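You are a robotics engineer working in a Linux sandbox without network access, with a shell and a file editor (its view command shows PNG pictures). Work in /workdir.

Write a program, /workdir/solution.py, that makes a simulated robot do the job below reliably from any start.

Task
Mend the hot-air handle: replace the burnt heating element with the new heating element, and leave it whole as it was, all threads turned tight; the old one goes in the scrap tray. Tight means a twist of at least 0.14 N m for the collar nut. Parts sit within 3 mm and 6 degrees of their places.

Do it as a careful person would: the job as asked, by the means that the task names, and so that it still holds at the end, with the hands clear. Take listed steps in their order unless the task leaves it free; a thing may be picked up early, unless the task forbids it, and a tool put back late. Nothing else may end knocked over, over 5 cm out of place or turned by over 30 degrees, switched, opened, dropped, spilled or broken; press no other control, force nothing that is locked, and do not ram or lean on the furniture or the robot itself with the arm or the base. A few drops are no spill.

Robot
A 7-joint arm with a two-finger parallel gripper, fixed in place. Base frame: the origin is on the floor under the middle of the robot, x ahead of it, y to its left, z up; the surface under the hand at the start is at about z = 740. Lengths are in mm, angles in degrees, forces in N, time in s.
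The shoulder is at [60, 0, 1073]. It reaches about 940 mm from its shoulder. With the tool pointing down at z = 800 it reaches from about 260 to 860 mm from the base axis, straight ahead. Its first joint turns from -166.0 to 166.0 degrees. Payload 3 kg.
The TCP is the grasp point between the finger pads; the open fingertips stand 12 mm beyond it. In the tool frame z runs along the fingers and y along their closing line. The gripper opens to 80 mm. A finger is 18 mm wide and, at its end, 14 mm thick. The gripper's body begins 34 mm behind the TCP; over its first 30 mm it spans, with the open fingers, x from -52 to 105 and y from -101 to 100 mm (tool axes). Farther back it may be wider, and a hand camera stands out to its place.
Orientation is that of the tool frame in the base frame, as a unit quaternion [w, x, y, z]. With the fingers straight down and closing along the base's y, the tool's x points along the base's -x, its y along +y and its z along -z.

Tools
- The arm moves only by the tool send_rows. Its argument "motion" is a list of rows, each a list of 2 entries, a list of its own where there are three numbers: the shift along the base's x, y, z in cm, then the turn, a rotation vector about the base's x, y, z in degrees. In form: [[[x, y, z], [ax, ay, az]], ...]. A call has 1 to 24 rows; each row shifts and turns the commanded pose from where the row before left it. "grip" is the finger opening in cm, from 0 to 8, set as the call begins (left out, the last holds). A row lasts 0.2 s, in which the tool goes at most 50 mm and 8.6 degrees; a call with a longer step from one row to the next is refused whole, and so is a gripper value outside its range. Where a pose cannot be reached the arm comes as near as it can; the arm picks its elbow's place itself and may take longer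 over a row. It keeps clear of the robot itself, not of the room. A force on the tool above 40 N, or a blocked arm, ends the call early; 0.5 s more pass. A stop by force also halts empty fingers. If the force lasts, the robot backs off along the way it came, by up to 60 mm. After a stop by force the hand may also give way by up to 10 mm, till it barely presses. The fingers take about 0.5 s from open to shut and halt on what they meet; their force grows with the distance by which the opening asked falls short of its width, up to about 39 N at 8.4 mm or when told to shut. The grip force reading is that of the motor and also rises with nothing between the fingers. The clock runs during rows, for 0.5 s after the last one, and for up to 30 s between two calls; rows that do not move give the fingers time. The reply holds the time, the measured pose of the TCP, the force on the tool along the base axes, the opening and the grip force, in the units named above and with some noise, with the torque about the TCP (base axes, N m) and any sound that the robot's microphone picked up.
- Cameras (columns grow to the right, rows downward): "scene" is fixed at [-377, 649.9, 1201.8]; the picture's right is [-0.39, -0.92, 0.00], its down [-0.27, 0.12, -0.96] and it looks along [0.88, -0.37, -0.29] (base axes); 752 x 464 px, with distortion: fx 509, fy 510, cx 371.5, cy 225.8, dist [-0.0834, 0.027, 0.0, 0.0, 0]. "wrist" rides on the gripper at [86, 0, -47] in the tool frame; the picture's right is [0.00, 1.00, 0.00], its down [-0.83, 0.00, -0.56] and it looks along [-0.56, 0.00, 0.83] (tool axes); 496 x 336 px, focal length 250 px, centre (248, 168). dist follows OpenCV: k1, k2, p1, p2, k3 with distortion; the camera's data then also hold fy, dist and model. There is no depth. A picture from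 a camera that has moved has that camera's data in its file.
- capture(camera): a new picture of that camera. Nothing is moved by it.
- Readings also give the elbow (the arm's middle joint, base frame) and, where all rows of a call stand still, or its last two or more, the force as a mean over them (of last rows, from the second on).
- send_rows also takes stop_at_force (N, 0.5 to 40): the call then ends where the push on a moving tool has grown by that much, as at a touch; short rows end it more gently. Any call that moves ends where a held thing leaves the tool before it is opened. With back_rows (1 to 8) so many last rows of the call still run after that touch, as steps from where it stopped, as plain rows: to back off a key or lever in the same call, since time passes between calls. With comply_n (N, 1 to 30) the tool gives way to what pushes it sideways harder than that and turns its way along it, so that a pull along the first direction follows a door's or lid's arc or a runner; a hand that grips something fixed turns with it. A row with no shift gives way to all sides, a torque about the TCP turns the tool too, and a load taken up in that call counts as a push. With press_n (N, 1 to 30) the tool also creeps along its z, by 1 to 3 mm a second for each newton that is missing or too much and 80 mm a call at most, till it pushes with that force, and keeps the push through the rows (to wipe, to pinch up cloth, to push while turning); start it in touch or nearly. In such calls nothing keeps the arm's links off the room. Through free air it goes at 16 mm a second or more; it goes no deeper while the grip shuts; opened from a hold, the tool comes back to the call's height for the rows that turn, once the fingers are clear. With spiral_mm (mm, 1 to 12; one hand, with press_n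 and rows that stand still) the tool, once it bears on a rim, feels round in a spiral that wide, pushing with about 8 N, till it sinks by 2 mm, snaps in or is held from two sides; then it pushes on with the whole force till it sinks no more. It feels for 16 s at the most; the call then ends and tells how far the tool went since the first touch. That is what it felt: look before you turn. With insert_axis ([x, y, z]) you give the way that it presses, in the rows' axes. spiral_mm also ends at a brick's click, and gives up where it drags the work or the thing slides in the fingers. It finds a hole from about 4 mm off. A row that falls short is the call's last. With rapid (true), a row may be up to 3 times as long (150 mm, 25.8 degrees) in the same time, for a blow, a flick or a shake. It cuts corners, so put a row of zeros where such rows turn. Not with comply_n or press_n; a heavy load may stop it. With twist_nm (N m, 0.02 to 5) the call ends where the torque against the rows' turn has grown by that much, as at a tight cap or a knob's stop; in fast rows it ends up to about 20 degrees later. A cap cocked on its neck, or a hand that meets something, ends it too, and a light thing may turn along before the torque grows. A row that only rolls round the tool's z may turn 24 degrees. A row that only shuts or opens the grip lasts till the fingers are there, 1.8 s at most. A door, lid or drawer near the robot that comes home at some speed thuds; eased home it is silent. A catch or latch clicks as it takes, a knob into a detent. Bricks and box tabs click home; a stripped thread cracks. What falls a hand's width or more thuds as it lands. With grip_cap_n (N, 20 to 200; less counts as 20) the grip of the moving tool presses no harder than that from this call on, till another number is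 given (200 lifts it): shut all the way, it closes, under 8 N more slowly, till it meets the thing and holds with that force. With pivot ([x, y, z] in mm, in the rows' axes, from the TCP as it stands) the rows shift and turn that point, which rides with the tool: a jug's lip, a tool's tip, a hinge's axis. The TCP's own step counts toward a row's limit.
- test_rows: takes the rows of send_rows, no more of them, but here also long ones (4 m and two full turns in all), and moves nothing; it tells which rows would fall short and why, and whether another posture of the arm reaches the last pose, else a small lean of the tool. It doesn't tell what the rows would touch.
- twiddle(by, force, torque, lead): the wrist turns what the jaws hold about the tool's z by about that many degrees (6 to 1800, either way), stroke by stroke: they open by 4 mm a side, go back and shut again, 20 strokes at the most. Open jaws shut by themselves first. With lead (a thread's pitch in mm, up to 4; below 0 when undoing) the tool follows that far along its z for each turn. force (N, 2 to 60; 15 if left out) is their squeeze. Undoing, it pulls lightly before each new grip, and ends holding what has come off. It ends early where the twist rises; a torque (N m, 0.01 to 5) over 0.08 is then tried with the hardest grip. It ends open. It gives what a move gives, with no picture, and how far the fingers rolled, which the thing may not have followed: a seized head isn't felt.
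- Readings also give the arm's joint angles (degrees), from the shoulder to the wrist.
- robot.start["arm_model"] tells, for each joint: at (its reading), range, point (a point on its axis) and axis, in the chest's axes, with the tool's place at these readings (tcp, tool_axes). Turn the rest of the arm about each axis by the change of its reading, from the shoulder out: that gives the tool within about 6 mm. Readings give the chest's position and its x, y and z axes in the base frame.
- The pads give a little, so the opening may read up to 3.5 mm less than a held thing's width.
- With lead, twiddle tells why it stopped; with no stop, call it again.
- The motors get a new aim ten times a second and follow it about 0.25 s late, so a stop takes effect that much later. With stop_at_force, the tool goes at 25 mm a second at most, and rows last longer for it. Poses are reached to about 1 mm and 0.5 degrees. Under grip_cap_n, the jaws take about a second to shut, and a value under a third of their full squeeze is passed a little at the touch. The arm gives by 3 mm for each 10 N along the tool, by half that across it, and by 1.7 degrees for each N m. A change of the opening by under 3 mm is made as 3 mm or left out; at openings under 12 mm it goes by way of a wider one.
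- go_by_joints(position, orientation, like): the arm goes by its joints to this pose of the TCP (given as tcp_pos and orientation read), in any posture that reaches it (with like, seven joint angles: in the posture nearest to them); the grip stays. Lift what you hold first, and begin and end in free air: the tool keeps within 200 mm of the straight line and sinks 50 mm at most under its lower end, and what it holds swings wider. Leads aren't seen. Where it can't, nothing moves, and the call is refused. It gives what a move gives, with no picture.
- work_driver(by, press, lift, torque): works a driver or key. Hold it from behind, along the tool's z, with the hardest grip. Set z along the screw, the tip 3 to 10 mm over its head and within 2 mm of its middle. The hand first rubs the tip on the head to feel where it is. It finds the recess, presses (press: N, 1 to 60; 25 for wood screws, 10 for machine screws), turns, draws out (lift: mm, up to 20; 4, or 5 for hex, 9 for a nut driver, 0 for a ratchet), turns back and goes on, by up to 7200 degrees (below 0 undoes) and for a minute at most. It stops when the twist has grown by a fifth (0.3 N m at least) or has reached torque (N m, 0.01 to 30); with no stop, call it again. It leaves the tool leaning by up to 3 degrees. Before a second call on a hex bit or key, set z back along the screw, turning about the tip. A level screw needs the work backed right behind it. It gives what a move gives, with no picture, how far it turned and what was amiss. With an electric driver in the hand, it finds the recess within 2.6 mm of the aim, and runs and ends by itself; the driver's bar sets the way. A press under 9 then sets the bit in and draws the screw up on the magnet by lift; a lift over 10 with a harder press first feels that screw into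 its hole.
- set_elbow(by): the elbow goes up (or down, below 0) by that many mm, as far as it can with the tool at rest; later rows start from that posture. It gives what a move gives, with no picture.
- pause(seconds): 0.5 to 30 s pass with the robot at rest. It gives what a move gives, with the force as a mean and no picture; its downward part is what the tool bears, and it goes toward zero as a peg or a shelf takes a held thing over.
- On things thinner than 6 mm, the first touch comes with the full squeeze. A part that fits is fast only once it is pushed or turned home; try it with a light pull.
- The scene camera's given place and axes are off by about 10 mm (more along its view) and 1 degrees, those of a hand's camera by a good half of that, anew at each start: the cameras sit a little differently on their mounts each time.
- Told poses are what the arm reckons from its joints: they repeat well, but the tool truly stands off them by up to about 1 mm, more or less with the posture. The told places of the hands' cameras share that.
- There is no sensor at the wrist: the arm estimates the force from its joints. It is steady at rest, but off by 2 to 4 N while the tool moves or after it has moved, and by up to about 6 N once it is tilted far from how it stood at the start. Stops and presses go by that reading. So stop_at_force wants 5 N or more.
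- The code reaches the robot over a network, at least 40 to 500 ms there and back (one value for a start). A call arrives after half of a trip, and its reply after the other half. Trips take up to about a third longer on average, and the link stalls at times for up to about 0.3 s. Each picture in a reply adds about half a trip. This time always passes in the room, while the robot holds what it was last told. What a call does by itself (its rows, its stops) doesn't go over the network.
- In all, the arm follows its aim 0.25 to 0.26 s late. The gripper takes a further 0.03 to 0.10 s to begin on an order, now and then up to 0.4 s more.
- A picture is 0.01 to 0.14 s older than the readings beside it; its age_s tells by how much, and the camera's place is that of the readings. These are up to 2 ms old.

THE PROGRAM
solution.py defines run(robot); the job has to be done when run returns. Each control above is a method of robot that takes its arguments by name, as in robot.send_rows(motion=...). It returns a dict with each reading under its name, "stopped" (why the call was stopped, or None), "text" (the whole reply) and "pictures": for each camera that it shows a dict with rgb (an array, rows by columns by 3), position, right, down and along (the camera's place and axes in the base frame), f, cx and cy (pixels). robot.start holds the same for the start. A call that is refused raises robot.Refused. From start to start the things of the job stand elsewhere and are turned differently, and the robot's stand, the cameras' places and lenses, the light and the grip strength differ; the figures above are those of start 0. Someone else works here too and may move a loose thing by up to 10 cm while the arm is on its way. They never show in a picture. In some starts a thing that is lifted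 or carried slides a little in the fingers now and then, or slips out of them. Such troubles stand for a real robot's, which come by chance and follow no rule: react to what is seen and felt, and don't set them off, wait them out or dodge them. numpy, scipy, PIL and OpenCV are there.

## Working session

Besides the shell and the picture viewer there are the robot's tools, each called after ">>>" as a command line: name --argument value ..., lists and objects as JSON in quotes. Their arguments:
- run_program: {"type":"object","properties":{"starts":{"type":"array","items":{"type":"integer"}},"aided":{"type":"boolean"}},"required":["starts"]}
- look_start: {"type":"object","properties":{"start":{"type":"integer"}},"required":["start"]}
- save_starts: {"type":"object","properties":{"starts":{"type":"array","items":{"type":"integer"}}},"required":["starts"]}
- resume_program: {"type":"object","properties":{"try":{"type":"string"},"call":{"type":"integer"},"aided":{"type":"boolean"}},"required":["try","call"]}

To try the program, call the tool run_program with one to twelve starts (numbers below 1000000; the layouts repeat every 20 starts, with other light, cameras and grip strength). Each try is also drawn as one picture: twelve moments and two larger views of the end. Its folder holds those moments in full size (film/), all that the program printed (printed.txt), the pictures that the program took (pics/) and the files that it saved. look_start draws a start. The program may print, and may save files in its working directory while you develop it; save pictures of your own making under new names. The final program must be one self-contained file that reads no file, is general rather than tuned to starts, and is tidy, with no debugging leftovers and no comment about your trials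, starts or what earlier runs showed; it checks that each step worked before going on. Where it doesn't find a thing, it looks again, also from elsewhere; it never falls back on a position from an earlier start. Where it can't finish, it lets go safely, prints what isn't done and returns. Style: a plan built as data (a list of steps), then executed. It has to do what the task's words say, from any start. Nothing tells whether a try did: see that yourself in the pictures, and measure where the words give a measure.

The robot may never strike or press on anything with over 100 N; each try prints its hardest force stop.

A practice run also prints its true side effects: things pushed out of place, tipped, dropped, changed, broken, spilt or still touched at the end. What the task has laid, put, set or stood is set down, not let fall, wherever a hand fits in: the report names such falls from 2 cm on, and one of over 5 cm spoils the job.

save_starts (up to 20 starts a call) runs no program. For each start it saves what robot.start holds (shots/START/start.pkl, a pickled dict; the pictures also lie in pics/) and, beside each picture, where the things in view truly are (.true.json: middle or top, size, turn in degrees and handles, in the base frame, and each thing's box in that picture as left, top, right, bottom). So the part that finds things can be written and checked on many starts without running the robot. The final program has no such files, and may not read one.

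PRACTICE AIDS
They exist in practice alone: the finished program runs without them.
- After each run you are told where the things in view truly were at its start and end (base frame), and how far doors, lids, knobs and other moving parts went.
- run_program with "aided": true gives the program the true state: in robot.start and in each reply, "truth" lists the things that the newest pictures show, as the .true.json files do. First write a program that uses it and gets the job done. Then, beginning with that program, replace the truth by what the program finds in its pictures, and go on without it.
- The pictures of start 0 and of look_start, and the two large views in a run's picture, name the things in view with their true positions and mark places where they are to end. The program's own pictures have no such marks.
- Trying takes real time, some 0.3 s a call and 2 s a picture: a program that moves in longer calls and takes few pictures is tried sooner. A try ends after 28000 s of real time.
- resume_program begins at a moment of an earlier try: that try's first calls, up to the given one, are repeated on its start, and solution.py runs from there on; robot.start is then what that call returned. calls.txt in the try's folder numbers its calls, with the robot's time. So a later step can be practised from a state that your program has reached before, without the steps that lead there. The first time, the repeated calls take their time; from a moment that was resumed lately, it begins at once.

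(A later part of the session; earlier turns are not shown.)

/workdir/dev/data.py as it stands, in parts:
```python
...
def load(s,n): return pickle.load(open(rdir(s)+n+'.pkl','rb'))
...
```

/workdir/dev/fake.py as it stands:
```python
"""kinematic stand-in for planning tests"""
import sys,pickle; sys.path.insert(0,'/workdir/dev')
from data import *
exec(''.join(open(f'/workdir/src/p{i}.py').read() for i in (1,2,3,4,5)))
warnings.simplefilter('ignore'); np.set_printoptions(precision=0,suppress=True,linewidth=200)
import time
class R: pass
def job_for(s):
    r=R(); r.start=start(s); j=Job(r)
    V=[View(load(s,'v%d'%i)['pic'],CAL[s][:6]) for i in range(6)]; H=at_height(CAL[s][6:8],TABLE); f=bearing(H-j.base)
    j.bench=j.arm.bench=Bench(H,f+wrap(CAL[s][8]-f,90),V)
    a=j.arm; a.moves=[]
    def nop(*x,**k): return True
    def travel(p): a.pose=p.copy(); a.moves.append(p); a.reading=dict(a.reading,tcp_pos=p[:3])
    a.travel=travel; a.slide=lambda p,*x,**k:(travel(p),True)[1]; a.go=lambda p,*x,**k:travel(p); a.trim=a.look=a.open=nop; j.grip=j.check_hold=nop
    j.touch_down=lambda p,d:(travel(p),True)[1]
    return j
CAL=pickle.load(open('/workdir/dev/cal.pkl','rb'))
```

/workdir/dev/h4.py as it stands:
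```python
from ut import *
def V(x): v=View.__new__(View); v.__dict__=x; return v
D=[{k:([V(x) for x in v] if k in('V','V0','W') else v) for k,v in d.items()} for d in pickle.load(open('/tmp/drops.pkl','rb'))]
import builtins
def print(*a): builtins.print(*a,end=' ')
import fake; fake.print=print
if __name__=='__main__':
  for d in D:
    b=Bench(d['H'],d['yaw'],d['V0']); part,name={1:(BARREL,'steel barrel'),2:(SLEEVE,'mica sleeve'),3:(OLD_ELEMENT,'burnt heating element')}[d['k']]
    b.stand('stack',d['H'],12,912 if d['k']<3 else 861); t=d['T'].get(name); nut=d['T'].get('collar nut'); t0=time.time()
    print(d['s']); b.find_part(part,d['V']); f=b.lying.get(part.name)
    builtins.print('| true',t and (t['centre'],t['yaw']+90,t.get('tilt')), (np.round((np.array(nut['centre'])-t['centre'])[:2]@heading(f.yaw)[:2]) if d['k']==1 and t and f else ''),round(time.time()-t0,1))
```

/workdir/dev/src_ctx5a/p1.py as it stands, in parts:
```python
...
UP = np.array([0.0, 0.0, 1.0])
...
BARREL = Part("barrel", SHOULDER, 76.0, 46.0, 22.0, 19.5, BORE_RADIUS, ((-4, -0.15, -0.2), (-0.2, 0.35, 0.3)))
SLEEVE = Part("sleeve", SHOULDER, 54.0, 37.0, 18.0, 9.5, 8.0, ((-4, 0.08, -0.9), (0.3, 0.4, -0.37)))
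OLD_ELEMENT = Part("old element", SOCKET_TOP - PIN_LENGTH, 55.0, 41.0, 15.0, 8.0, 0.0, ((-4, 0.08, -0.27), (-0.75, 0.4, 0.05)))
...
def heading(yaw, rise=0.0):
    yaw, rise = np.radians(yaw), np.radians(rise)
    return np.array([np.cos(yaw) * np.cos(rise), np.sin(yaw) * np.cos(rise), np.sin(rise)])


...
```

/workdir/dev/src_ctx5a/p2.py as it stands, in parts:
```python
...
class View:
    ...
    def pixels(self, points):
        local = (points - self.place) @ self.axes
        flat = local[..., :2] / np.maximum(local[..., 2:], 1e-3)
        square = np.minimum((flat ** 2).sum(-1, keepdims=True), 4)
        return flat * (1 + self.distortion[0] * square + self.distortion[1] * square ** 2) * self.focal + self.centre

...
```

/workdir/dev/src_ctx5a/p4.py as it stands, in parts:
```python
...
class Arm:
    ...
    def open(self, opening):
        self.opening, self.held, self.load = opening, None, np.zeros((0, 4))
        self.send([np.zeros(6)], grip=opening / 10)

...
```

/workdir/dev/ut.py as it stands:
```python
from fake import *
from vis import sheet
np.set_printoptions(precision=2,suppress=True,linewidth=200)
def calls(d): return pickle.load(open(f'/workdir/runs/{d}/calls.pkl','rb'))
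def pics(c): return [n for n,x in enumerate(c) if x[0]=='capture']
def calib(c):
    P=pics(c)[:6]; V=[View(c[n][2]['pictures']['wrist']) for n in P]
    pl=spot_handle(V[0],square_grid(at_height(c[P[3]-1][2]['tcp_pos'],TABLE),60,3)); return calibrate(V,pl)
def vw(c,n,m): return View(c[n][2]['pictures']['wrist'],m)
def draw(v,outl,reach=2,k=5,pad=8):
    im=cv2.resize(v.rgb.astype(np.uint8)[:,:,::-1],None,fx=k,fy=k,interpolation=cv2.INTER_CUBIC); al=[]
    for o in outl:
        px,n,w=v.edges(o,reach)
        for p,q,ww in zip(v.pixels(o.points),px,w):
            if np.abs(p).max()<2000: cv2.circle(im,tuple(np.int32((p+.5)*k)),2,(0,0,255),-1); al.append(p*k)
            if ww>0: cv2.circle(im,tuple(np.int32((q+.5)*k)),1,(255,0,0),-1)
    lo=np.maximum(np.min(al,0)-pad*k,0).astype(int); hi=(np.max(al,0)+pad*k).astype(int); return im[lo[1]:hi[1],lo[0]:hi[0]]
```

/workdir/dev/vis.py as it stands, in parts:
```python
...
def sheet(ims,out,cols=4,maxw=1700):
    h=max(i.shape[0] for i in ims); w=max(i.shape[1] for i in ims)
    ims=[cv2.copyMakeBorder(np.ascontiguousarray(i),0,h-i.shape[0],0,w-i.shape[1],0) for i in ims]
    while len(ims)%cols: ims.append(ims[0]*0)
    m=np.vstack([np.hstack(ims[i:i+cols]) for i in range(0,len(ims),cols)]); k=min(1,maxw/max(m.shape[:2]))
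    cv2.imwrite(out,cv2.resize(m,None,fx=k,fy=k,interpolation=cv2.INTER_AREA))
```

>>> run_program --starts '[0,1,2,3]' --aided true

```text
start 0: the program ran to its end; ended at 677 s after 361 calls; force stops 0; side effects: none; picture: runs/027_start0/film.png
truly, at the start (base frame, mm): steel barrel middle [327.0, 426.0, 896.0], turned -45.0 degrees; new heating element middle [224.0, 421.0, 747.0], turned 5.0 degrees; collar nut middle [327.0, 426.0, 856.0], turned -45.0 degrees; scrap top [454.0, 408.0, 744.0], turned -48.0 degrees; new screen middle [449.0, 194.0, 752.0], turned -45.0 degrees; washer middle [376.0, 151.0, 752.0], turned -45.0 degrees; washer middle [346.0, 181.0, 752.0], turned -45.0 degrees; washer middle [406.0, 122.0, 752.0], turned -45.0 degrees
truly, at the end (base frame, mm): steel barrel middle [327.0, 425.0, 896.0], turned 45.0 degrees; collar nut middle [327.0, 426.0, 856.0], turned 67.0 degrees; burnt heating element middle [450.0, 400.0, 752.0], turned -47.0 degrees; scrap top [454.0, 408.0, 744.0], turned -48.0 degrees; scrap tray middle [454.0, 408.0, 754.0], turned -48.0 degrees; leaflet middle [552.0, 586.0, 873.0], turned -44.0 degrees; parts mat middle [365.0, 554.0, 752.0], turned -39.0 degrees; open smartphone middle [512.0, 257.0, 754.0], turned -45.0 degrees; new screen middle [449.0, 194.0, 752.0], turned -45.0 degrees; parts mat middle [486.0, 231.0, 745.0], turned -45.0 degrees; red silicone pad middle [575.0, 320.0, 753.0], turned -45.0 degrees; washer middle [346.0, 181.0, 752.0], turned -45.0 degrees; washer middle [376.0, 151.0, 752.0], turned -45.0 degrees; washer middle [406.0, 122.0, 752.0], turned -45.0 degrees; washer middle [436.0, 92.0, 752.0], turned -45.0 degrees
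Trouble: the old element is not seen in the scrap tray.
The handle is mended.

start 1: the program ran to its end; ended at 637 s after 361 calls; force stops 0; side effects: none; picture: runs/027_start1/film.png
truly, at the start (base frame, mm): steel barrel middle [256.0, 496.0, 896.0], turned -45.0 degrees; new heating element middle [206.0, 676.0, 747.0], turned -149.0 degrees; collar nut middle [256.0, 496.0, 856.0], turned -45.0 degrees; open smartphone middle [441.0, 328.0, 754.0], turned -45.0 degrees; new screen middle [378.0, 265.0, 752.0], turned -45.0 degrees; parts mat middle [415.0, 302.0, 745.0], turned -45.0 degrees; red silicone pad middle [504.0, 391.0, 753.0], turned -45.0 degrees; end fence middle [430.0, 139.0, 750.0], turned 135.0 degrees; washer middle [365.0, 163.0, 752.0], turned -45.0 degrees; washer middle [335.0, 192.0, 752.0], turned -45.0 degrees
truly, at the end (base frame, mm): steel barrel middle [256.0, 496.0, 896.0], turned -45.0 degrees; collar nut middle [256.0, 496.0, 856.0], turned -27.0 degrees; burnt heating element middle [366.0, 462.0, 751.0], turned -41.0 degrees; scrap top [370.0, 464.0, 744.0], turned -41.0 degrees; scrap tray middle [370.0, 464.0, 754.0], turned -41.0 degrees; leaflet middle [469.0, 652.0, 873.0], turned -43.0 degrees; open smartphone middle [441.0, 328.0, 754.0], turned -45.0 degrees; parts mat middle [172.0, 585.0, 752.0], turned -57.0 degrees; red silicone pad middle [504.0, 391.0, 753.0], turned -45.0 degrees; parts mat middle [415.0, 302.0, 745.0], turned -45.0 degrees; new screen middle [378.0, 265.0, 752.0], turned -45.0 degrees; washer middle [276.0, 252.0, 752.0], turned -45.0 degrees; washer middle [305.0, 222.0, 752.0], turned -45.0 degrees; washer middle [335.0, 192.0, 752.0], turned -45.0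 degrees; washer middle [365.0, 163.0, 752.0], turned -45.0 degrees
Trouble: the old element is not seen in the scrap tray.
The handle is mended.

start 2: the program ran to its end; ended at 715 s after 411 calls; force stops 0; side effects: none; picture: runs/027_start2/film.png
truly, at the start (base frame, mm): steel barrel middle [256.0, 567.0, 896.0], turned -45.0 degrees; new heating element middle [314.0, 636.0, 747.0], turned 89.0 degrees; collar nut middle [256.0, 567.0, 856.0], turned -45.0 degrees; scrap top [382.0, 548.0, 744.0], turned -47.0 degrees; new screen middle [378.0, 336.0, 752.0], turned -45.0 degrees; open smartphone middle [441.0, 399.0, 754.0], turned -45.0 degrees; parts mat middle [415.0, 373.0, 745.0], turned -45.0 degrees; washer middle [305.0, 293.0, 752.0], turned -45.0 degrees; washer middle [335.0, 263.0, 752.0], turned -45.0 degrees; washer middle [276.0, 322.0, 752.0], turned -45.0 degrees; washer middle [365.0, 233.0, 752.0], turned -45.0 degrees
truly, at the end (base frame, mm): steel barrel middle [255.0, 567.0, 896.0], turned -44.0 degrees; collar nut middle [256.0, 567.0, 856.0], turned -28.0 degrees; burnt heating element middle [377.0, 547.0, 751.0], turned -47.0 degrees; scrap top [382.0, 548.0, 744.0], turned -47.0 degrees; scrap tray middle [382.0, 548.0, 754.0], turned -47.0 degrees; open smartphone middle [441.0, 399.0, 754.0], turned -45.0 degrees; red silicone pad middle [504.0, 462.0, 753.0], turned -45.0 degrees; parts mat middle [415.0, 373.0, 745.0], turned -45.0 degrees; leaflet middle [514.0, 763.0, 873.0], turned -44.0 degrees; new screen middle [378.0, 336.0, 752.0], turned -45.0 degrees; washer middle [276.0, 322.0, 752.0], turned -45.0 degrees; parts mat middle [297.0, 752.0, 752.0], turned -72.0 degrees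; washer middle [305.0, 293.0, 752.0], turned -45.0 degrees
Trouble: the old element is not seen in the scrap tray.
Trouble in getting clear: the hand did not get where it was sent (None).
Trouble: the barrel is not seen in its place.
The handle is mended.

start 3: the program ran to its end; ended at 283 s after 142 calls; force stops 0; side effects: none; picture: runs/027_start3/film.png
truly, at the start (base frame, mm): steel barrel middle [256.0, 496.0, 896.0], turned -45.0 degrees; new heating element middle [277.0, 635.0, 747.0], turned 138.0 degrees; collar nut middle [256.0, 496.0, 856.0], turned -45.0 degrees; scrap top [368.0, 467.0, 744.0], turned -36.0 degrees; washer middle [365.0, 163.0, 752.0], turned -45.0 degrees; end fence middle [430.0, 139.0, 750.0], turned 135.0 degrees; washer middle [335.0, 192.0, 752.0], turned -45.0 degrees; washer middle [305.0, 222.0, 752.0], turned -45.0 degrees; new screen middle [378.0, 265.0, 752.0], turned -45.0 degrees; clamp bar middle [486.0, 40.0, 745.0], turned 45.0 degrees; washer middle [276.0, 252.0, 752.0], turned -45.0 degrees; clamp bar middle [528.0, 83.0, 745.0], turned 45.0 degrees
truly, at the end (base frame, mm): steel barrel middle [256.0, 496.0, 896.0], turned -45.0 degrees; new heating element middle [277.0, 635.0, 747.0], turned 138.0 degrees; collar nut middle [256.0, 496.0, 861.0], turned -30.0 degrees; burnt heating element middle [256.0, 496.0, 882.0], turned -45.0 degrees; scrap top [368.0, 467.0, 744.0], turned -36.0 degrees; scrap tray middle [368.0, 467.0, 754.0], turned -36.0 degrees; leaflet middle [486.0, 667.0, 873.0], turned -42.0 degrees; open smartphone middle [441.0, 328.0, 754.0], turned -45.0 degrees; parts mat middle [191.0, 597.0, 752.0], turned -32.0 degrees; red silicone pad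 middle [504.0, 391.0, 753.0], turned -45.0 degrees; parts mat middle [415.0, 302.0, 745.0], turned -45.0 degrees; new screen middle [378.0, 265.0, 752.0], turned -45.0 degrees; washer middle [276.0, 252.0, 752.0], turned -45.0 degrees; washer middle [305.0, 222.0, 752.0], turned -45.0 degrees; washer middle [335.0, 192.0, 752.0], turned -45.0 degrees; washer middle [365.0, 163.0, 752.0], turned -45.0 degrees
Trouble: the barrel has slipped out of the fingers.
Trouble: there is no room for the hand.
Trouble: there is no room for the hand.
Trouble: there is no room for the hand.
Trouble: there is no room for the hand.
Stopped. Not done: stand the barrel aside, with the nut on it; stand the sleeve aside; lay the burnt element in the scrap tray; look how the socket's holes lie; plug the new element in and press it home; put the sleeve back; put the barrel back; make sure that the element has stayed home; screw the collar nut tight; take the hand clear.
```

```bash
cd /workdir; for s in 0 1 2; do echo "== $s"; grep '^##' runs/027_start$s/log.txt | cut -c1-170; done; echo == 3; tail -32 runs/027_start3/log.txt | cut -c1-260
```

```text
== 0
## touch [ 0.4 -0.1  0.6]
## bore [ 0.  -0.2] 1.0
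## touch [-0.4  0.   0.1]
## bore [0.2 0.3] 0.78
## tray 0.93 0.0
## touch [ 0.6 -0.1 -1.3]
## in tray 86
## Trouble: the old element is not seen in the scrap tray.
## found old element standing 0.27 [142.1 254.1 740. ] lying 0.48 [456.1 406.8 740. ] 37.5 (0, 8, -8, 15, -15)
## grip [456.1 406.8 758.   37.5   0. ] 27.0 0.0 0.0 lay [454.4 407.8 758.   43.2   0. ]
## touch [ 0.1  0.2 -0.1]
## in tray 417
## holes 90.11042331629002 0.9
## lying [224.3 418.  747.4  94.8  -0.2  -5. ] 2.5 0.88 0.02
## grip [223.1 433.  758.7 109.8 -15. ] 33.95992332449819 15.0 15.0 lay [138.9 411.2 758.6 108.1 -15. ]
## touch [-0.3 -0.3  0.1]
## lying [143.8 395.4 747.4 108.1  -0.3   0. ] 3.94 0.95 0.02
## lying [143.5 395.9 747.3 108.1   0.2  10. ] 3.87 1.0 0.01
## stereo [143.5 395.8 747.3 108.3   0.2   2.1] 0.9411764705882353
## lying [137.1 393.5 746.7 108.1   0.2 -50. ] 3.28 1.0 0.01
## stereo [137.1 393.5 746.7 108.2   0.1 -51.3] 0.8897058823529411
## held [137.  394.  746.7 108.1   0.1 -52. ] 0.8571428571428571
## socket [ -1.5   0.4 121.1] 0.317246072501689 0.7125 [336.4 423.7 888.8 172.9  45.4]
## held again [136.6 395.2 746.7 107.9   0.1 -52.7] 0.6785714285714286
## in [ 0.1 -0.1 -5.2]
## top [-0.2  0.5  1.9]
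## pressed ['pop', 'snap'] [-0.3  0.7  0.6] 15.3
## bore [ 0.  -0.1] 0.83
## in [-0.2 -0.2 -8.3]
## seated [-0.4  0.  -0.4] []
## bore [-0.5 -0.5] 0.67
## bore [-0.3 -0.3] 1.0
## in [-0.2 -0.5 -7.8]
## seated [-0.3 -0.2  1. ] []
## bore [-0.5 -0.4] 0.83
## twists 1100 0.0 0.04 -0.03 -0.04 0.01 -0.01 0.0 -0.02 -0.02 -0.04 0.01 0.41
## The handle is mended.
== 1
## touch [-0.3  0.4  0.2]
## bore [-0.1 -0.1] 1.0
## touch [ 0.1 -0.5  0.4]
## bore [0.  0.1] 0.94
## tray 0.89 0.0
## touch [ 0.5  0.8 -1.1]
## in tray 105
## Trouble: the old element is not seen in the scrap tray.
## found old element standing 0.19 [353.2 455.  740. ] lying 0.6 [368.8 464.9 740. ] 52.5 (0, 8, -8, 15, -15)
## grip [368.8 464.9 759.9  52.5 -15. ] 27.0 0.0 0.0 lay [369.3 466.1 759.9  49.1 -15. ]
## touch [-0.2 -0.2  0.6]
## in tray 321
## holes 89.96660905960076 0.925
## lying [203.7 678.4 747.3 300.7   0.3   0. ] 3.96 0.97 0.42
## grip [203.7 678.4 758.7 452.7  15. ] 41.74957712021108 0.0 -28.0 lay [ 15.2 580.9 758.6 154.4  15. ]
## touch [0.1 0.2 0.7]
## lying [ 17.4 580.2 747.5 -27.    0.3   0. ] 8.0 0.99 0.53
## lying [ 17.5 580.6 746.9 -27.    0.   -5. ] 7.87 1.0 0.32
## stereo [ 17.5 580.6 747.  -27.1  -0.   -1.7] 1.0
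## lying [ 19.3 584.7 747.3 -27.    0.  -40. ] 7.65 1.0 0.49
## stereo [ 19.3 584.7 747.3 -27.1  -0.3 -35.7] 1.0
## held [ 19.3 584.6 747.3 -27.   -0.3 -36.3] 0.9285714285714286
## socket [ -0.6   0.1 121.1] -0.5651431419802861 0.7625 [264.2 497.5 887.7 188.7  44.8]
## held again [ 19.9 584.5 747.3 -27.1  -0.3 -35.3] 0.9285714285714286
## in [ 0.2 -0.5 -4.1]
## top [0.6 0.7 1. ]
## pressed ['pop', 'snap'] [ 0.9  0.5 -0.1] 16.4
## bore [ 0.2 -0.2] 1.0
## in [-0.3  0.2 -8.3]
## seated [ 0.2  0.1 -0.6] []
## bore [-0.1 -0. ] 0.72
## bore [-0.   0.2] 1.0
## in [ 0.1 -0.1 -7.9]
## seated [ 0.  -0.6  0.5] []
## bore [-0.3 -0.4] 0.94
## twists 1100 0.0 -0.06 -0.03 0.08 0.0 0.04 0.05 -0.02 0.04 -0.01 0.05 0.63
## The handle is mended.
== 2
## touch [-0.7  0.2  0.3]
## bore [0.1 0.2] 1.0
## touch [ 0.7 -0.3  0. ]
## bore [-0.3  0.1] 1.0
## tray 0.91 0.0
## touch [ 0.2  0.2 -1. ]
## in tray 110
## Trouble: the old element is not seen in the scrap tray.
## Trouble in getting clear: the hand did not get where it was sent (None).
## found old element standing 0.22 [367.6 537.6 740. ] lying 0.53 [381.7 549.  740. ] 37.5 (0, 8, -8, 15, -15)
## grip [381.7 549.  758.   37.5   0. ] 27.0 0.0 0.0 lay [381.6 549.  758.   43.5   0. ]
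## touch [-0.3  0.8  0.5]
## in tray 424
## holes 89.9249972473388 1.0
## lying [317.6 635.7 746.9 179.5   1.6  -5. ] 5.96 0.81 0.09
## grip [317.6 635.7 756.8 179.5   0. ] 27.0 0.0 0.0 lay [ 86.  580.2 757.1  -2.6   0. ]
## touch [ 0.2 -0.1 -0.1]
## lying [ 85.3 583.3 748.2  -2.2  -0.2 -15. ] 3.42 0.99 0.28
## lying [ 85.3 583.5 746.8  -2.4  -0.1 -10. ] 4.63 0.93 0.08
## stereo [ 85.3 583.5 746.7  -2.4  -0.2 -13.7] 0.9338235294117647
## lying [ 85.6 588.7 747.1  -2.4  -0.1 -55. ] 3.79 1.0 0.09
## stereo [ 85.6 588.7 747.1  -2.3  -0.2 -55.7] 0.9485294117647058
## held [ 85.6 588.6 747.1  -2.2  -0.2 -58.3] 0.9761904761904762
## socket [ -0.1   0.1 121.1] -0.7166854018689719 0.7 [265.1 564.7 888.  166.9  44.9]
## held again [ 86.5 588.2 747.1  -1.   -0.2 -56.4] 0.75
## in [ 0.1 -0.1 -4.3]
## top [0.3 0.5 1.2]
## pressed ['pop', 'snap'] [-0.1  0.4  0.1] 13.9
## bore [ 0.4 -0. ] 1.0
## in [-0.2  0.1 -7.9]
## seated [-0.5 -0.4  0. ] []
## bore [-1.  -0.2] 0.72
## bore [-0.1 -0.4] 1.0
## miss [ 0.  -0.1 -2.3] [0. 0. 0.] [-0.1  0.2 -0.3]
## miss [-0.3 -0.  -2.5] [-0.2  0.6  0. ] [-0.  -0.6  0. ]
## miss [ 0.4  0.9 -0.7] [0.3 0.6 0. ] [ 0.2 -0.3  0. ]
## miss [ 1.2 -0.  -0.6] [0.7 0.1 0. ] [-0.2 -0.4 -0.1]
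## miss [-0.7  0.3 -2.6] [-0.4  0.7  0. ] [-0.4  0.3 -0.3]
## miss [ 0.3  0.2 -2.6] [ 0.5 -0.7  0. ] [-0.1  1.3 -0.2]
## in [ 0.9 -0.7 -8.4]
## seated [ 0.9 -0.3 11.3] []
## bore [-0.5  0.7] 0.56
## Trouble: the barrel is not seen in its place.
## in [-0.1 -0.1 -8.3]
## seated [-0.3  0.4  0.3] []
## bore [-0.5  1. ] 0.61
## twists 1200 0.0 -0.03 0.0 0.01 -0.03 -0.01 -0.06 -0.09 0.03 -0.03 -0.07 0.21 0.58
## The handle is mended.
== 3
118 PIC look<survey_view<survey<look_for<fetch<set_aside [('steel barrel', [256.0, 496.0, 896.0], -45.0, 0), ('new heating ', [277.0, 635.0, 747.0], 138.0, 90), ('collar nut', [256.0, 496.0, 861.0], -30.0, 0)]
119 t238.2 slide<go<travel<survey_view<survey<look_for {} p[64.9, 529.0, 1049.8] F[-0.2, 1.1, 0.5] Tz0.22 w42.4 q[ 65  -2  23 124   1  58  75]  
120 PIC look<survey_view<survey<look_for<fetch<set_aside [('steel barrel', [256.0, 496.0, 896.0], -45.0, 0), ('new heating ', [277.0, 635.0, 747.0], 138.0, 90), ('collar nut', [256.0, 496.0, 861.0], -30.0, 0)]
121 t242.6 slide<go<travel<survey_view<survey<look_for {} p[288.5, 440.6, 1050.5] F[-0.7, 1.2, -1.5] Tz0.04 w42.4 q[ 57  -7   5 130   0  57 -61]  
122 PIC look<survey_view<survey<look_for<fetch<set_aside [('steel barrel', [256.0, 496.0, 896.0], -45.0, 0), ('new heating ', [277.0, 635.0, 747.0], 138.0, 90), ('collar nut', [256.0, 496.0, 861.0], -30.0, 0)]
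123 t244.9 slide<go<travel<survey_view<survey<look_for {} p[191.3, 522.0, 974.9] F[-1.4, 0.8, -2.0] Tz-0.02 w42.4 q[ 63   5  12 127  -1  47 -61]  
124 PIC look<survey_view<survey<look_for<fetch<set_aside [('steel barrel', [256.0, 496.0, 896.0], -45.0, 0), ('new heating ', [277.0, 635.0, 747.0], 138.0, 90), ('collar nut', [256.0, 496.0, 861.0], -30.0, 0), ('burnt heatin', [256.0, 496.0, 882.0], -45.0, 0)]
125 t248.1 slide<go<travel<survey_view<survey<look_for {} p[191.1, 521.7, 974.9] F[0.0, -0.1, -1.2] Tz0.13 w42.4 q[ 65   5  10 127  -1  47   8]  
126 PIC look<survey_view<survey<look_for<fetch<set_aside [('steel barrel', [256.0, 496.0, 896.0], -45.0, 0), ('new heating ', [277.0, 635.0, 747.0], 138.0, 90), ('collar nut', [256.0, 496.0, 861.0], -30.0, 0)]
127 t251.3 slide<go<travel<survey_view<survey<look_for {} p[191.5, 522.0, 974.7] F[-1.4, -0.1, -1.8] Tz0.17 w42.4 q[ 66   5   9 127  -1  47  78]  
128 PIC look<survey_view<survey<look_for<fetch<set_aside [('steel barrel', [256.0, 496.0, 896.0], -45.0, 0), ('new heating ', [277.0, 635.0, 747.0], 138.0, 90), ('collar nut', [256.0, 496.0, 861.0], -30.0, 0)]
## found barrel standing 0.24 [454.3 694.3 740. ] lying 0.22 [438.9 593.9 740. ] 280.0 (np.float64(-20.0),)
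129 t259.1 slide<go<travel<survey_view<survey<look_for {} p[281.2, 367.9, 1069.7] F[-1.2, 1.2, -0.1] Tz0.17 w42.4 q[ 68 -20  -8 140  -3  59  -6]  
130 PIC look<survey_view<survey<look_for<fetch<set_aside [('steel barrel', [256.0, 496.0, 896.0], -45.0, 0), ('new heating ', [277.0, 635.0, 747.0], 138.0, 90), ('collar nut', [256.0, 496.0, 861.0], -30.0, 0)]
131 t261.9 slide<go<travel<survey_view<survey<look_for {} p[195.5, 477.3, 1050.1] F[-1.1, 1.4, -2.1] Tz0.28 w42.4 q[ 66  -7   7 130   1  56  59]  
132 PIC look<survey_view<survey<look_for<fetch<set_aside [('steel barrel', [256.0, 496.0, 896.0], -45.0, 0), ('new heating ', [277.0, 635.0, 747.0], 138.0, 90), ('collar nut', [256.0, 496.0, 861.0], -30.0, 0)]
133 t266.3 slide<go<travel<survey_view<survey<look_for {} p[418.4, 388.9, 1049.8] F[-2.8, 0.0, -0.5] Tz0.1 w42.4 q[ 57  -1 -10 124   0  57 -75]  
134 PIC look<survey_view<survey<look_for<fetch<set_aside [('steel barrel', [256.0, 496.0, 896.0], -45.0, 0), ('new heating ', [277.0, 635.0, 747.0], 138.0, 90), ('collar nut', [256.0, 496.0, 861.0], -30.0, 0)]
135 t268.5 slide<go<travel<survey_view<survey<look_for {} p[321.2, 470.2, 974.7] F[-0.1, 0.4, -2.6] Tz0.25 w42.4 q[ 63   5  -2 127   0  47 -77]  
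136 PIC look<survey_view<survey<look_for<fetch<set_aside [('steel barrel', [256.0, 496.0, 896.0], -45.0, 0), ('new heating ', [277.0, 635.0, 747.0], 138.0, 90), ('collar nut', [256.0, 496.0, 861.0], -30.0, 0)]
137 t271.6 slide<go<travel<survey_view<survey<look_for {} p[321.8, 469.9, 974.6] F[-0.5, 2.1, -0.7] Tz0.26 w42.4 q[ 64   5  -3 127   0  47  -7]  
138 PIC look<survey_view<survey<look_for<fetch<set_aside [('steel barrel', [256.0, 496.0, 896.0], -45.0, 0), ('new heating ', [277.0, 635.0, 747.0], 138.0, 90), ('collar nut', [256.0, 496.0, 861.0], -30.0, 0)]
139 t274.8 slide<go<travel<survey_view<survey<look_for {} p[321.7, 469.8, 974.4] F[-1.2, 0.9, -1.9] Tz0.31 w42.4 q[ 65   5  -4 127   0  47  61]  
140 PIC look<survey_view<survey<look_for<fetch<set_aside [('mica sleeve', [256.0, 496.0, 885.0], -45.0, 0), ('steel barrel', [256.0, 496.0, 896.0], -45.0, 0), ('new heating ', [277.0, 635.0, 747.0], 138.0, 90), ('collar nut', [256.0, 496.0, 861.0], -30.0, 0), 
## found barrel standing 0.35 [204.6 211.7 740. ] lying 0.35 [223.  190.5 740. ] 140.0 (-8,)
## Trouble: there is no room for the hand.
141 t281.8 slide<get_clear<carry_out {'stop_at_force': 25} p[321.5, 469.9, 1039.8] F[-2.1, 1.3, -0.2] Tz0.01 w42.4 q[ 65   0  -4 123   0  56  62]  
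142 t282.9 slide<go<<genexpr><withdraw<get_clear<carry_out {} p[321.5, 470.1, 1071.3] F[-1.9, 1.0, -0.6] Tz0.1 w42.4 q[ 64  -1  -3 120   0  60  62]  
## Trouble: there is no room for the hand.
## Trouble: there is no room for the hand.
## Trouble: there is no room for the hand.
## Stopped. Not done: stand the barrel aside, with the nut on it; stand the sleeve aside; lay the burnt element in the scrap tray; look how the socket's holes lie; plug the new element in and press it home; put the sleeve back; put the barrel back; make sure t
```

View /workdir/runs/027_start3/film.png

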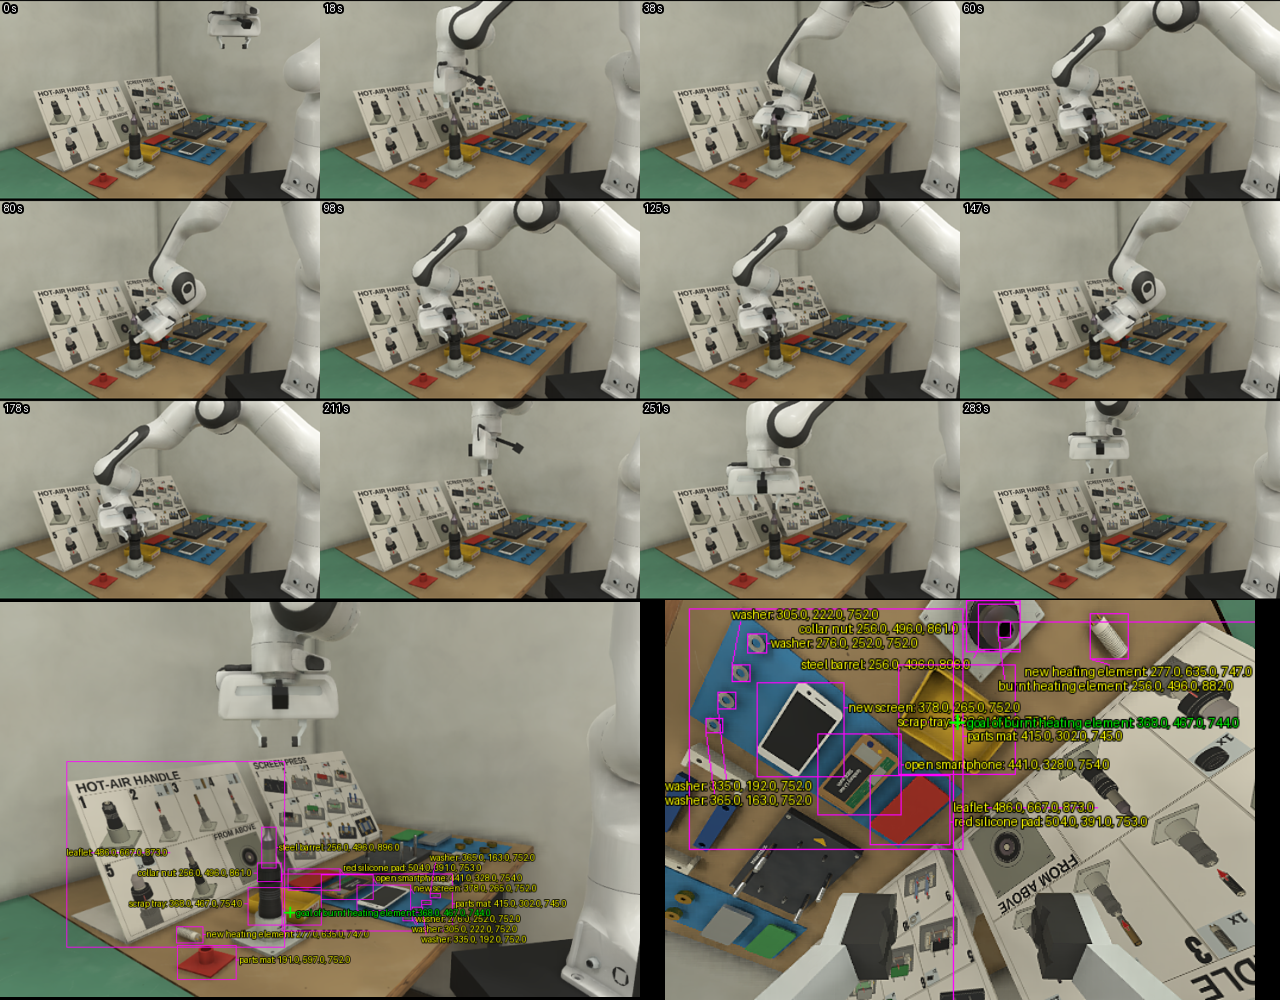

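```bash
cd /workdir; sed -n 100,122p runs/027_start3/log.txt | cut -c1-330; python - <<'E'
import pickle
c=pickle.load(open('/workdir/runs/027_start3/calls.pkl','rb'))
for n in range(100,116):
    if c[n][2].get('stopped'): print(n,c[n][1],c[n][2]['text'])
E
grep -n -B6 -A3 'Trouble in getting' runs/027_start2/log.txt | cut -c1-260; grep -n -B3 -A3 'seated \[ 0.9' runs/027_start2/log.txt | cut -c1-360
```

```text
100 t202.5 slide<take_off<fetch<set_aside<carry_out {'stop_at_force': 32} p[256.5, 495.6, 915.6] F[-1.1, 0.9, -2.0] Tz0.24 w21.9 q[ 53  10  15 130  -4  39  26]  
101 t203.8 slide<go<rise<take_off<fetch<set_aside {} p[255.9, 496.2, 948.1] F[-0.9, -0.3, -1.6] Tz0.2 w7.8 q[ 52   7  15 129  -3  43  25] stopped in row 4: the held thing left the tool; the commanded pose is now the measured one 
102 t204.9 open<heed<slide<go<rise<take_off {'grip': 4.2} p[255.9, 496.2, 948.1] F[-0.4, -0.2, -1.7] Tz0.2 w42.4 q[ 52   7  15 129  -3  43  25]  
## Trouble: the barrel has slipped out of the fingers.
103 t208.4 slide<get_clear<carry_out {'stop_at_force': 25} p[255.9, 496.4, 1013.1] F[0.2, 0.1, -1.4] Tz0.2 w42.4 q[ 52   1  16 126   0  52  23]  
104 t209.7 slide<go<<genexpr><withdraw<get_clear<carry_out {} p[256.1, 495.9, 1069.9] F[-0.3, 0.3, -0.7] Tz0.16 w42.4 q[ 51  -2  16 121   1  61  22]  
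105 t211.4 slide<go<travel<survey_view<survey<look_for {} p[216.1, 394.0, 1069.8] F[-2.0, 0.4, -2.0] Tz0.12 w42.4 q[ 53 -22  13 141   6  60  -4]  
106 PIC look<survey_view<survey<look_for<fetch<set_aside [('steel barrel', [256.0, 496.0, 896.0], -45.0, 0), ('new heating ', [277.0, 635.0, 747.0], 138.0, 90), ('collar nut', [256.0, 496.0, 861.0], -30.0, 0)]
107 t214.2 slide<go<travel<survey_view<survey<look_for {} p[130.7, 503.5, 1050.0] F[-3.6, 0.2, -0.9] Tz0.31 w42.4 q[ 50  -6  31 128   3  57  65]  
108 PIC look<survey_view<survey<look_for<fetch<set_aside [('steel barrel', [256.0, 496.0, 896.0], -45.0, 0), ('new heating ', [277.0, 635.0, 747.0], 138.0, 90), ('collar nut', [256.0, 496.0, 861.0], -30.0, 0)]
109 t218.6 slide<go<travel<survey_view<survey<look_for {} p[353.3, 414.3, 1049.9] F[-0.5, 0.6, -0.6] Tz0.16 w42.4 q[ 44  -5  10 128   1  57 -69]  
110 PIC look<survey_view<survey<look_for<fetch<set_aside [('steel barrel', [256.0, 496.0, 896.0], -45.0, 0), ('new heating ', [277.0, 635.0, 747.0], 138.0, 90), ('collar nut', [256.0, 496.0, 861.0], -30.0, 0)]
111 t220.8 slide<go<travel<survey_view<survey<look_for {} p[255.9, 496.2, 974.8] F[-1.2, 0.5, -0.7] Tz0.25 w42.4 q[ 50   4  17 128  -2  47 -68]  
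112 PIC look<survey_view<survey<look_for<fetch<set_aside [('steel barrel', [256.0, 496.0, 896.0], -45.0, 0), ('new heating ', [277.0, 635.0, 747.0], 138.0, 90), ('collar nut', [256.0, 496.0, 861.0], -30.0, 0)]
113 t224.0 slide<go<travel<survey_view<survey<look_for {} p[256.4, 496.5, 975.1] F[-1.1, 1.0, -0.5] Tz0.23 w42.4 q[ 52   4  15 128  -1  47   1]  
114 PIC look<survey_view<survey<look_for<fetch<set_aside [('steel barrel', [256.0, 496.0, 896.0], -45.0, 0), ('new heating ', [277.0, 635.0, 747.0], 138.0, 90), ('collar nut', [256.0, 496.0, 861.0], -30.0, 0)]
115 t227.2 slide<go<travel<survey_view<survey<look_for {} p[256.2, 496.4, 975.1] F[-1.1, 0.3, -1.9] Tz0.12 w42.4 q[ 54   4  14 128  -1  47  71]  
116 PIC look<survey_view<survey<look_for<fetch<set_aside [('steel barrel', [256.0, 496.0, 896.0], -45.0, 0), ('new heating ', [277.0, 635.0, 747.0], 138.0, 90), ('collar nut', [256.0, 496.0, 861.0], -30.0, 0)]
## found barrel standing 0.1 [358.7 252.9 740. ] lying 0.11 [528.1 490.7 740. ] 140.0 (-8,)
117 t235.3 slide<go<travel<survey_view<survey<look_for {} p[151.0, 419.6, 1069.6] F[-1.1, 2.5, -0.9] Tz0.2 w42.4 q[ 68 -20   8 140   3  59   6]  
118 PIC look<survey_view<survey<look_for<fetch<set_aside [('steel barrel', [256.0, 496.0, 896.0], -45.0, 0), ('new heating ', [277.0, 635.0, 747.0], 138.0, 90), ('collar nut', [256.0, 496.0, 861.0], -30.0, 0)]
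119 t238.2 slide<go<travel<survey_view<survey<look_for {} p[64.9, 529.0, 1049.8] F[-0.2, 1.1, 0.5] Tz0.22 w42.4 q[ 65  -2  23 124   1  58  75]  
120 PIC look<survey_view<survey<look_for<fetch<set_aside [('steel barrel', [256.0, 496.0, 896.0], -45.0, 0), ('new heating ', [277.0, 635.0, 747.0], 138.0, 90), ('collar nut', [256.0, 496.0, 861.0], -30.0, 0)]
101 {'motion': [[[0.0, -0.0, 0.89], [-0.0, 0.0, 0.0]], [[0.0, -0.0, 0.8800000000000001], [-0.0, 0.0, 0.0]], [[0.0, -0.0, 0.89], [-0.0, 0.0, 0.0]], [[0.0, -0.0, 0.8800000000000001], [-0.0, 0.0, 0.0]], [[0.0, -0.0, 0.89], [-0.0, 0.0, 0.0]], [[0.0, -0.0, 0.8800000000000001], [-0.0, 0.0, 0.0]], [[0.0, -0.0, 0.89], [-0.0, 0.0, 0.0]], [[0.0, -0.0, -0.0], [-0.0, 0.0, 0.0]]]} t: 203.8
tcp_pos: [255.9, 496.2, 948.1]
orientation: [0.003, -0.384, 0.923, 0.001]
ft_force: [-0.9, -0.3, -1.6]
ft_torque: [-0.1, -0.4, 0.2]
gripper_width: 7.8
grasp_force: 0.0
joint angles: [52.6, 7.3, 15.9, 129.5, -3.1, 43.2, 25.4]
elbow: [113.9, 107.9, 1376.0]
joints allow a turn about the tool's z of: [90.0, -270.0]
chest position: [-0.2, -0.1, 1073.0]
chest axes: [[1.0, 0.0, 0.0001], [0.0, 1.0, 0.0001], [-0.0001, -0.0001, 1.0]]
stopped in row 4: the held thing left the tool; the commanded pose is now the measured one
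153-147 t259.9 slide<go<rise<lean_in_tray<scrap_old_element<carry_out {} p[380.8, 548.6, 826.0] F[0.5, -1.2, 0.4] Tz-0.27 w25.3 q[ 54  61   4  56   5 100  14]  
154-148 PIC look<scrap_old_element<carry_out [('steel barrel', [242.0, 426.0, 778.0], -45.0, 0), ('new heating ', [314.0, 636.0, 747.0], 89.0, 90), ('collar nut', [242.0, 425.0, 749.0], -27.0, 0), ('burnt heatin', [377.0, 545.0, 752.0], -48.0, 90)]
155-## in tray 110
156-## Trouble: the old element is not seen in the scrap tray.
157-149 t263.0 slide<get_clear<carry_out {'stop_at_force': 25} p[399.4, 565.9, 870.8] F[-1.4, -0.1, 1.7] Tz-0.08 w25.3 q[ 54  75   5  24   4 118  15]  
158-150 t265.4 slide<go<<genexpr><withdraw<get_clear<carry_out {} p[399.6, 564.9, 1062.0] F[1.1, -0.5, 1.3] Tz-0.17 w25.3 q[51 20  8 92 -3 67 18]  
159:## Trouble in getting clear: the hand did not get where it was sent (None).
160-151 t266.4 slide<go<<genexpr><withdraw<get_clear<carry_out {} p[399.7, 565.2, 1069.8] F[0.4, 1.5, 1.0] Tz-0.14 w25.3 q[51 19  8 92 -3 68 18]  
161-152 t268.4 slide<go<travel<survey_view<survey<look_for {} p[219.4, 463.2, 1069.5] F[0.8, -2.1, -0.2] Tz-0.1 w25.3 q[ 54 -10  15 129   2  60  -2]  
162-153 PIC look<survey_view<survey<look_for<scrap_old_element<carry_out [('mica sleeve', [116.0, 467.0, 767.0], 45.0, 0), ('steel barrel', [242.0, 426.0, 778.0], -45.0, 0), ('new heating ', [314.0, 636.0, 747.0], 89.0, 90), ('collar nut', [242.0, 425.0, 749.0
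345-306 t506.8 slide<feel_in<put_back<carry_out {'stop_at_force': 5} p[256.7, 566.1, 949.6] F[-0.7, 0.0, -0.2] Tz-0.04 w22.0 q[ 90  18 -21 114   8  48  20]  
346-## in [ 0.9 -0.7 -8.4]
347-307 t509.6 slide<touch_down<put_back<carry_out {'stop_at_force': 7} p[256.7, 566.5, 915.3] F[-0.3, -1.4, 0.8] Tz-0.03 w22.0 q[ 89  21 -19 115   9  44  19] stopped in row 11: the force on the tool changed by as much as was asked; the commanded pose now lies on the row's line, as far along as the tool got 
348:## seated [ 0.9 -0.3 11.3] []
349-308 t510.6 open<put_back<carry_out {'grip': 4.2} p[256.7, 566.4, 915.3] F[0.1, -1.2, 0.3] Tz-0.03 w42.0 q[ 89  21 -19 115   9  44  19]  
350-309 t512.0 slide<go<put_back<carry_out {} p[256.7, 565.9, 953.8] F[-1.5, -0.3, -0.5] Tz-0.22 w42.0 q[ 89  17 -19 115   7  48  20]  
351-310 PIC look<put_back<carry_out [('steel barrel', [256.0, 567.0, 896.0], -44.0, 0), ('new heating ', [256.0, 567.0, 882.0], -43.0, 0), ('collar nut', [256.0, 567.0, 861.0], -28.0, 0), ('burnt heatin', [377.0, 547.0, 751.0], -47.0, 90)]
```

```bash
cd /workdir/dev; cat > h5.py <<'E'
from h4 import *
import builtins
NAME={1:(BARREL,'steel barrel'),2:(SLEEVE,'mica sleeve'),3:(OLD_ELEMENT,'burnt heating element')}
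if __name__=='__main__':
  ims=[]
  for d in D:
    part,name=NAME[d['k']]; t=d['T'].get(name)
    builtins.print(d['s'],d['k'],t and (np.round((np.array(t['centre'])-d['H'])@np.array([heading(d['yaw']),heading(d['yaw']+90),UP]).T),t.get('tilt')),end=' | ' if d['k']<3 else '\n')
    if not t or t['centre'][2]>800 or d['k']!=int(sys.argv[1]): continue
    p=np.array(t['centre'],float)
    for v,o in zip(d['V'],d['V0']):
        x,y=v.pixels(p); a=cv2.getRectSubPix(v.rgb,(90,90),(float(x),float(y))); x0,y0=o.pixels(p); b=cv2.getRectSubPix(o.rgb,(90,90),(float(x0),float(y0)))
        if not(0<x<496 and 0<y<336): a=a*0;b=b*0
        df=np.log(cv2.GaussianBlur(a,(0,0),1)+5)-np.log(cv2.GaussianBlur(b,(0,0),1)+5)
        ims.append(cv2.resize(np.hstack([a,128+150*df]).clip(0,255).astype(np.uint8)[:,:,::-1],None,fx=1.45,fy=1.45))
  sheet(ims,'/workdir/dev/m0.png',6,1600)
E
python h5.py 1; cp m0.png m1.png; python h5.py 2 >/dev/null
```

```text
25 1 (array([-177.,  -80.,   15.]), 102) | 25 2 (array([ -0.,   0., 145.]), 0) | 26 1 (array([-45., -89.,  15.]), 102) | 26 2 (array([-94., -30.,  27.]), 0) | 26 3 (array([ 58., -27.,  13.]), 104)
28 1 (array([-107.,   -8.,   16.]), 105) | 28 2 (array([  0.,  -0., 145.]), 0) | 29 1 (array([-151.,  -20., -726.]), 101) | 29 2 (array([-111.,   40.,   27.]), 0) | 29 3 (array([ 38., -58.,   8.]), 90)
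30 1 (array([  8.,  11., 221.]), 2) | 31 1 (array([-108.,   15.,   38.]), 0) | 31 2 (array([-62.,  38.,   9.]), 90) | 31 3 (array([  63., -105.,   12.]), 90)
32 1 (array([-143.,  -74.,   17.]), 85) | 32 2 (array([-84., -17.,   9.]), 90) | 32 3 (array([  72., -116.,   12.]), 90)
33 1 (array([-109.,  -81.,   38.]), 0) | 33 2 (array([  1.,   1., 145.]), 0) | 34 1 (array([-82.,  87.,  19.]), 112) | 34 2 (array([ -0.,   0., 145.]), 0) | 35 1 (array([-90.,  25.,  38.]), 0) | 35 2 (array([-42.,   6.,  35.]), 0) | 35 3 (array([ 32., -72.,  22.]), 53)
```

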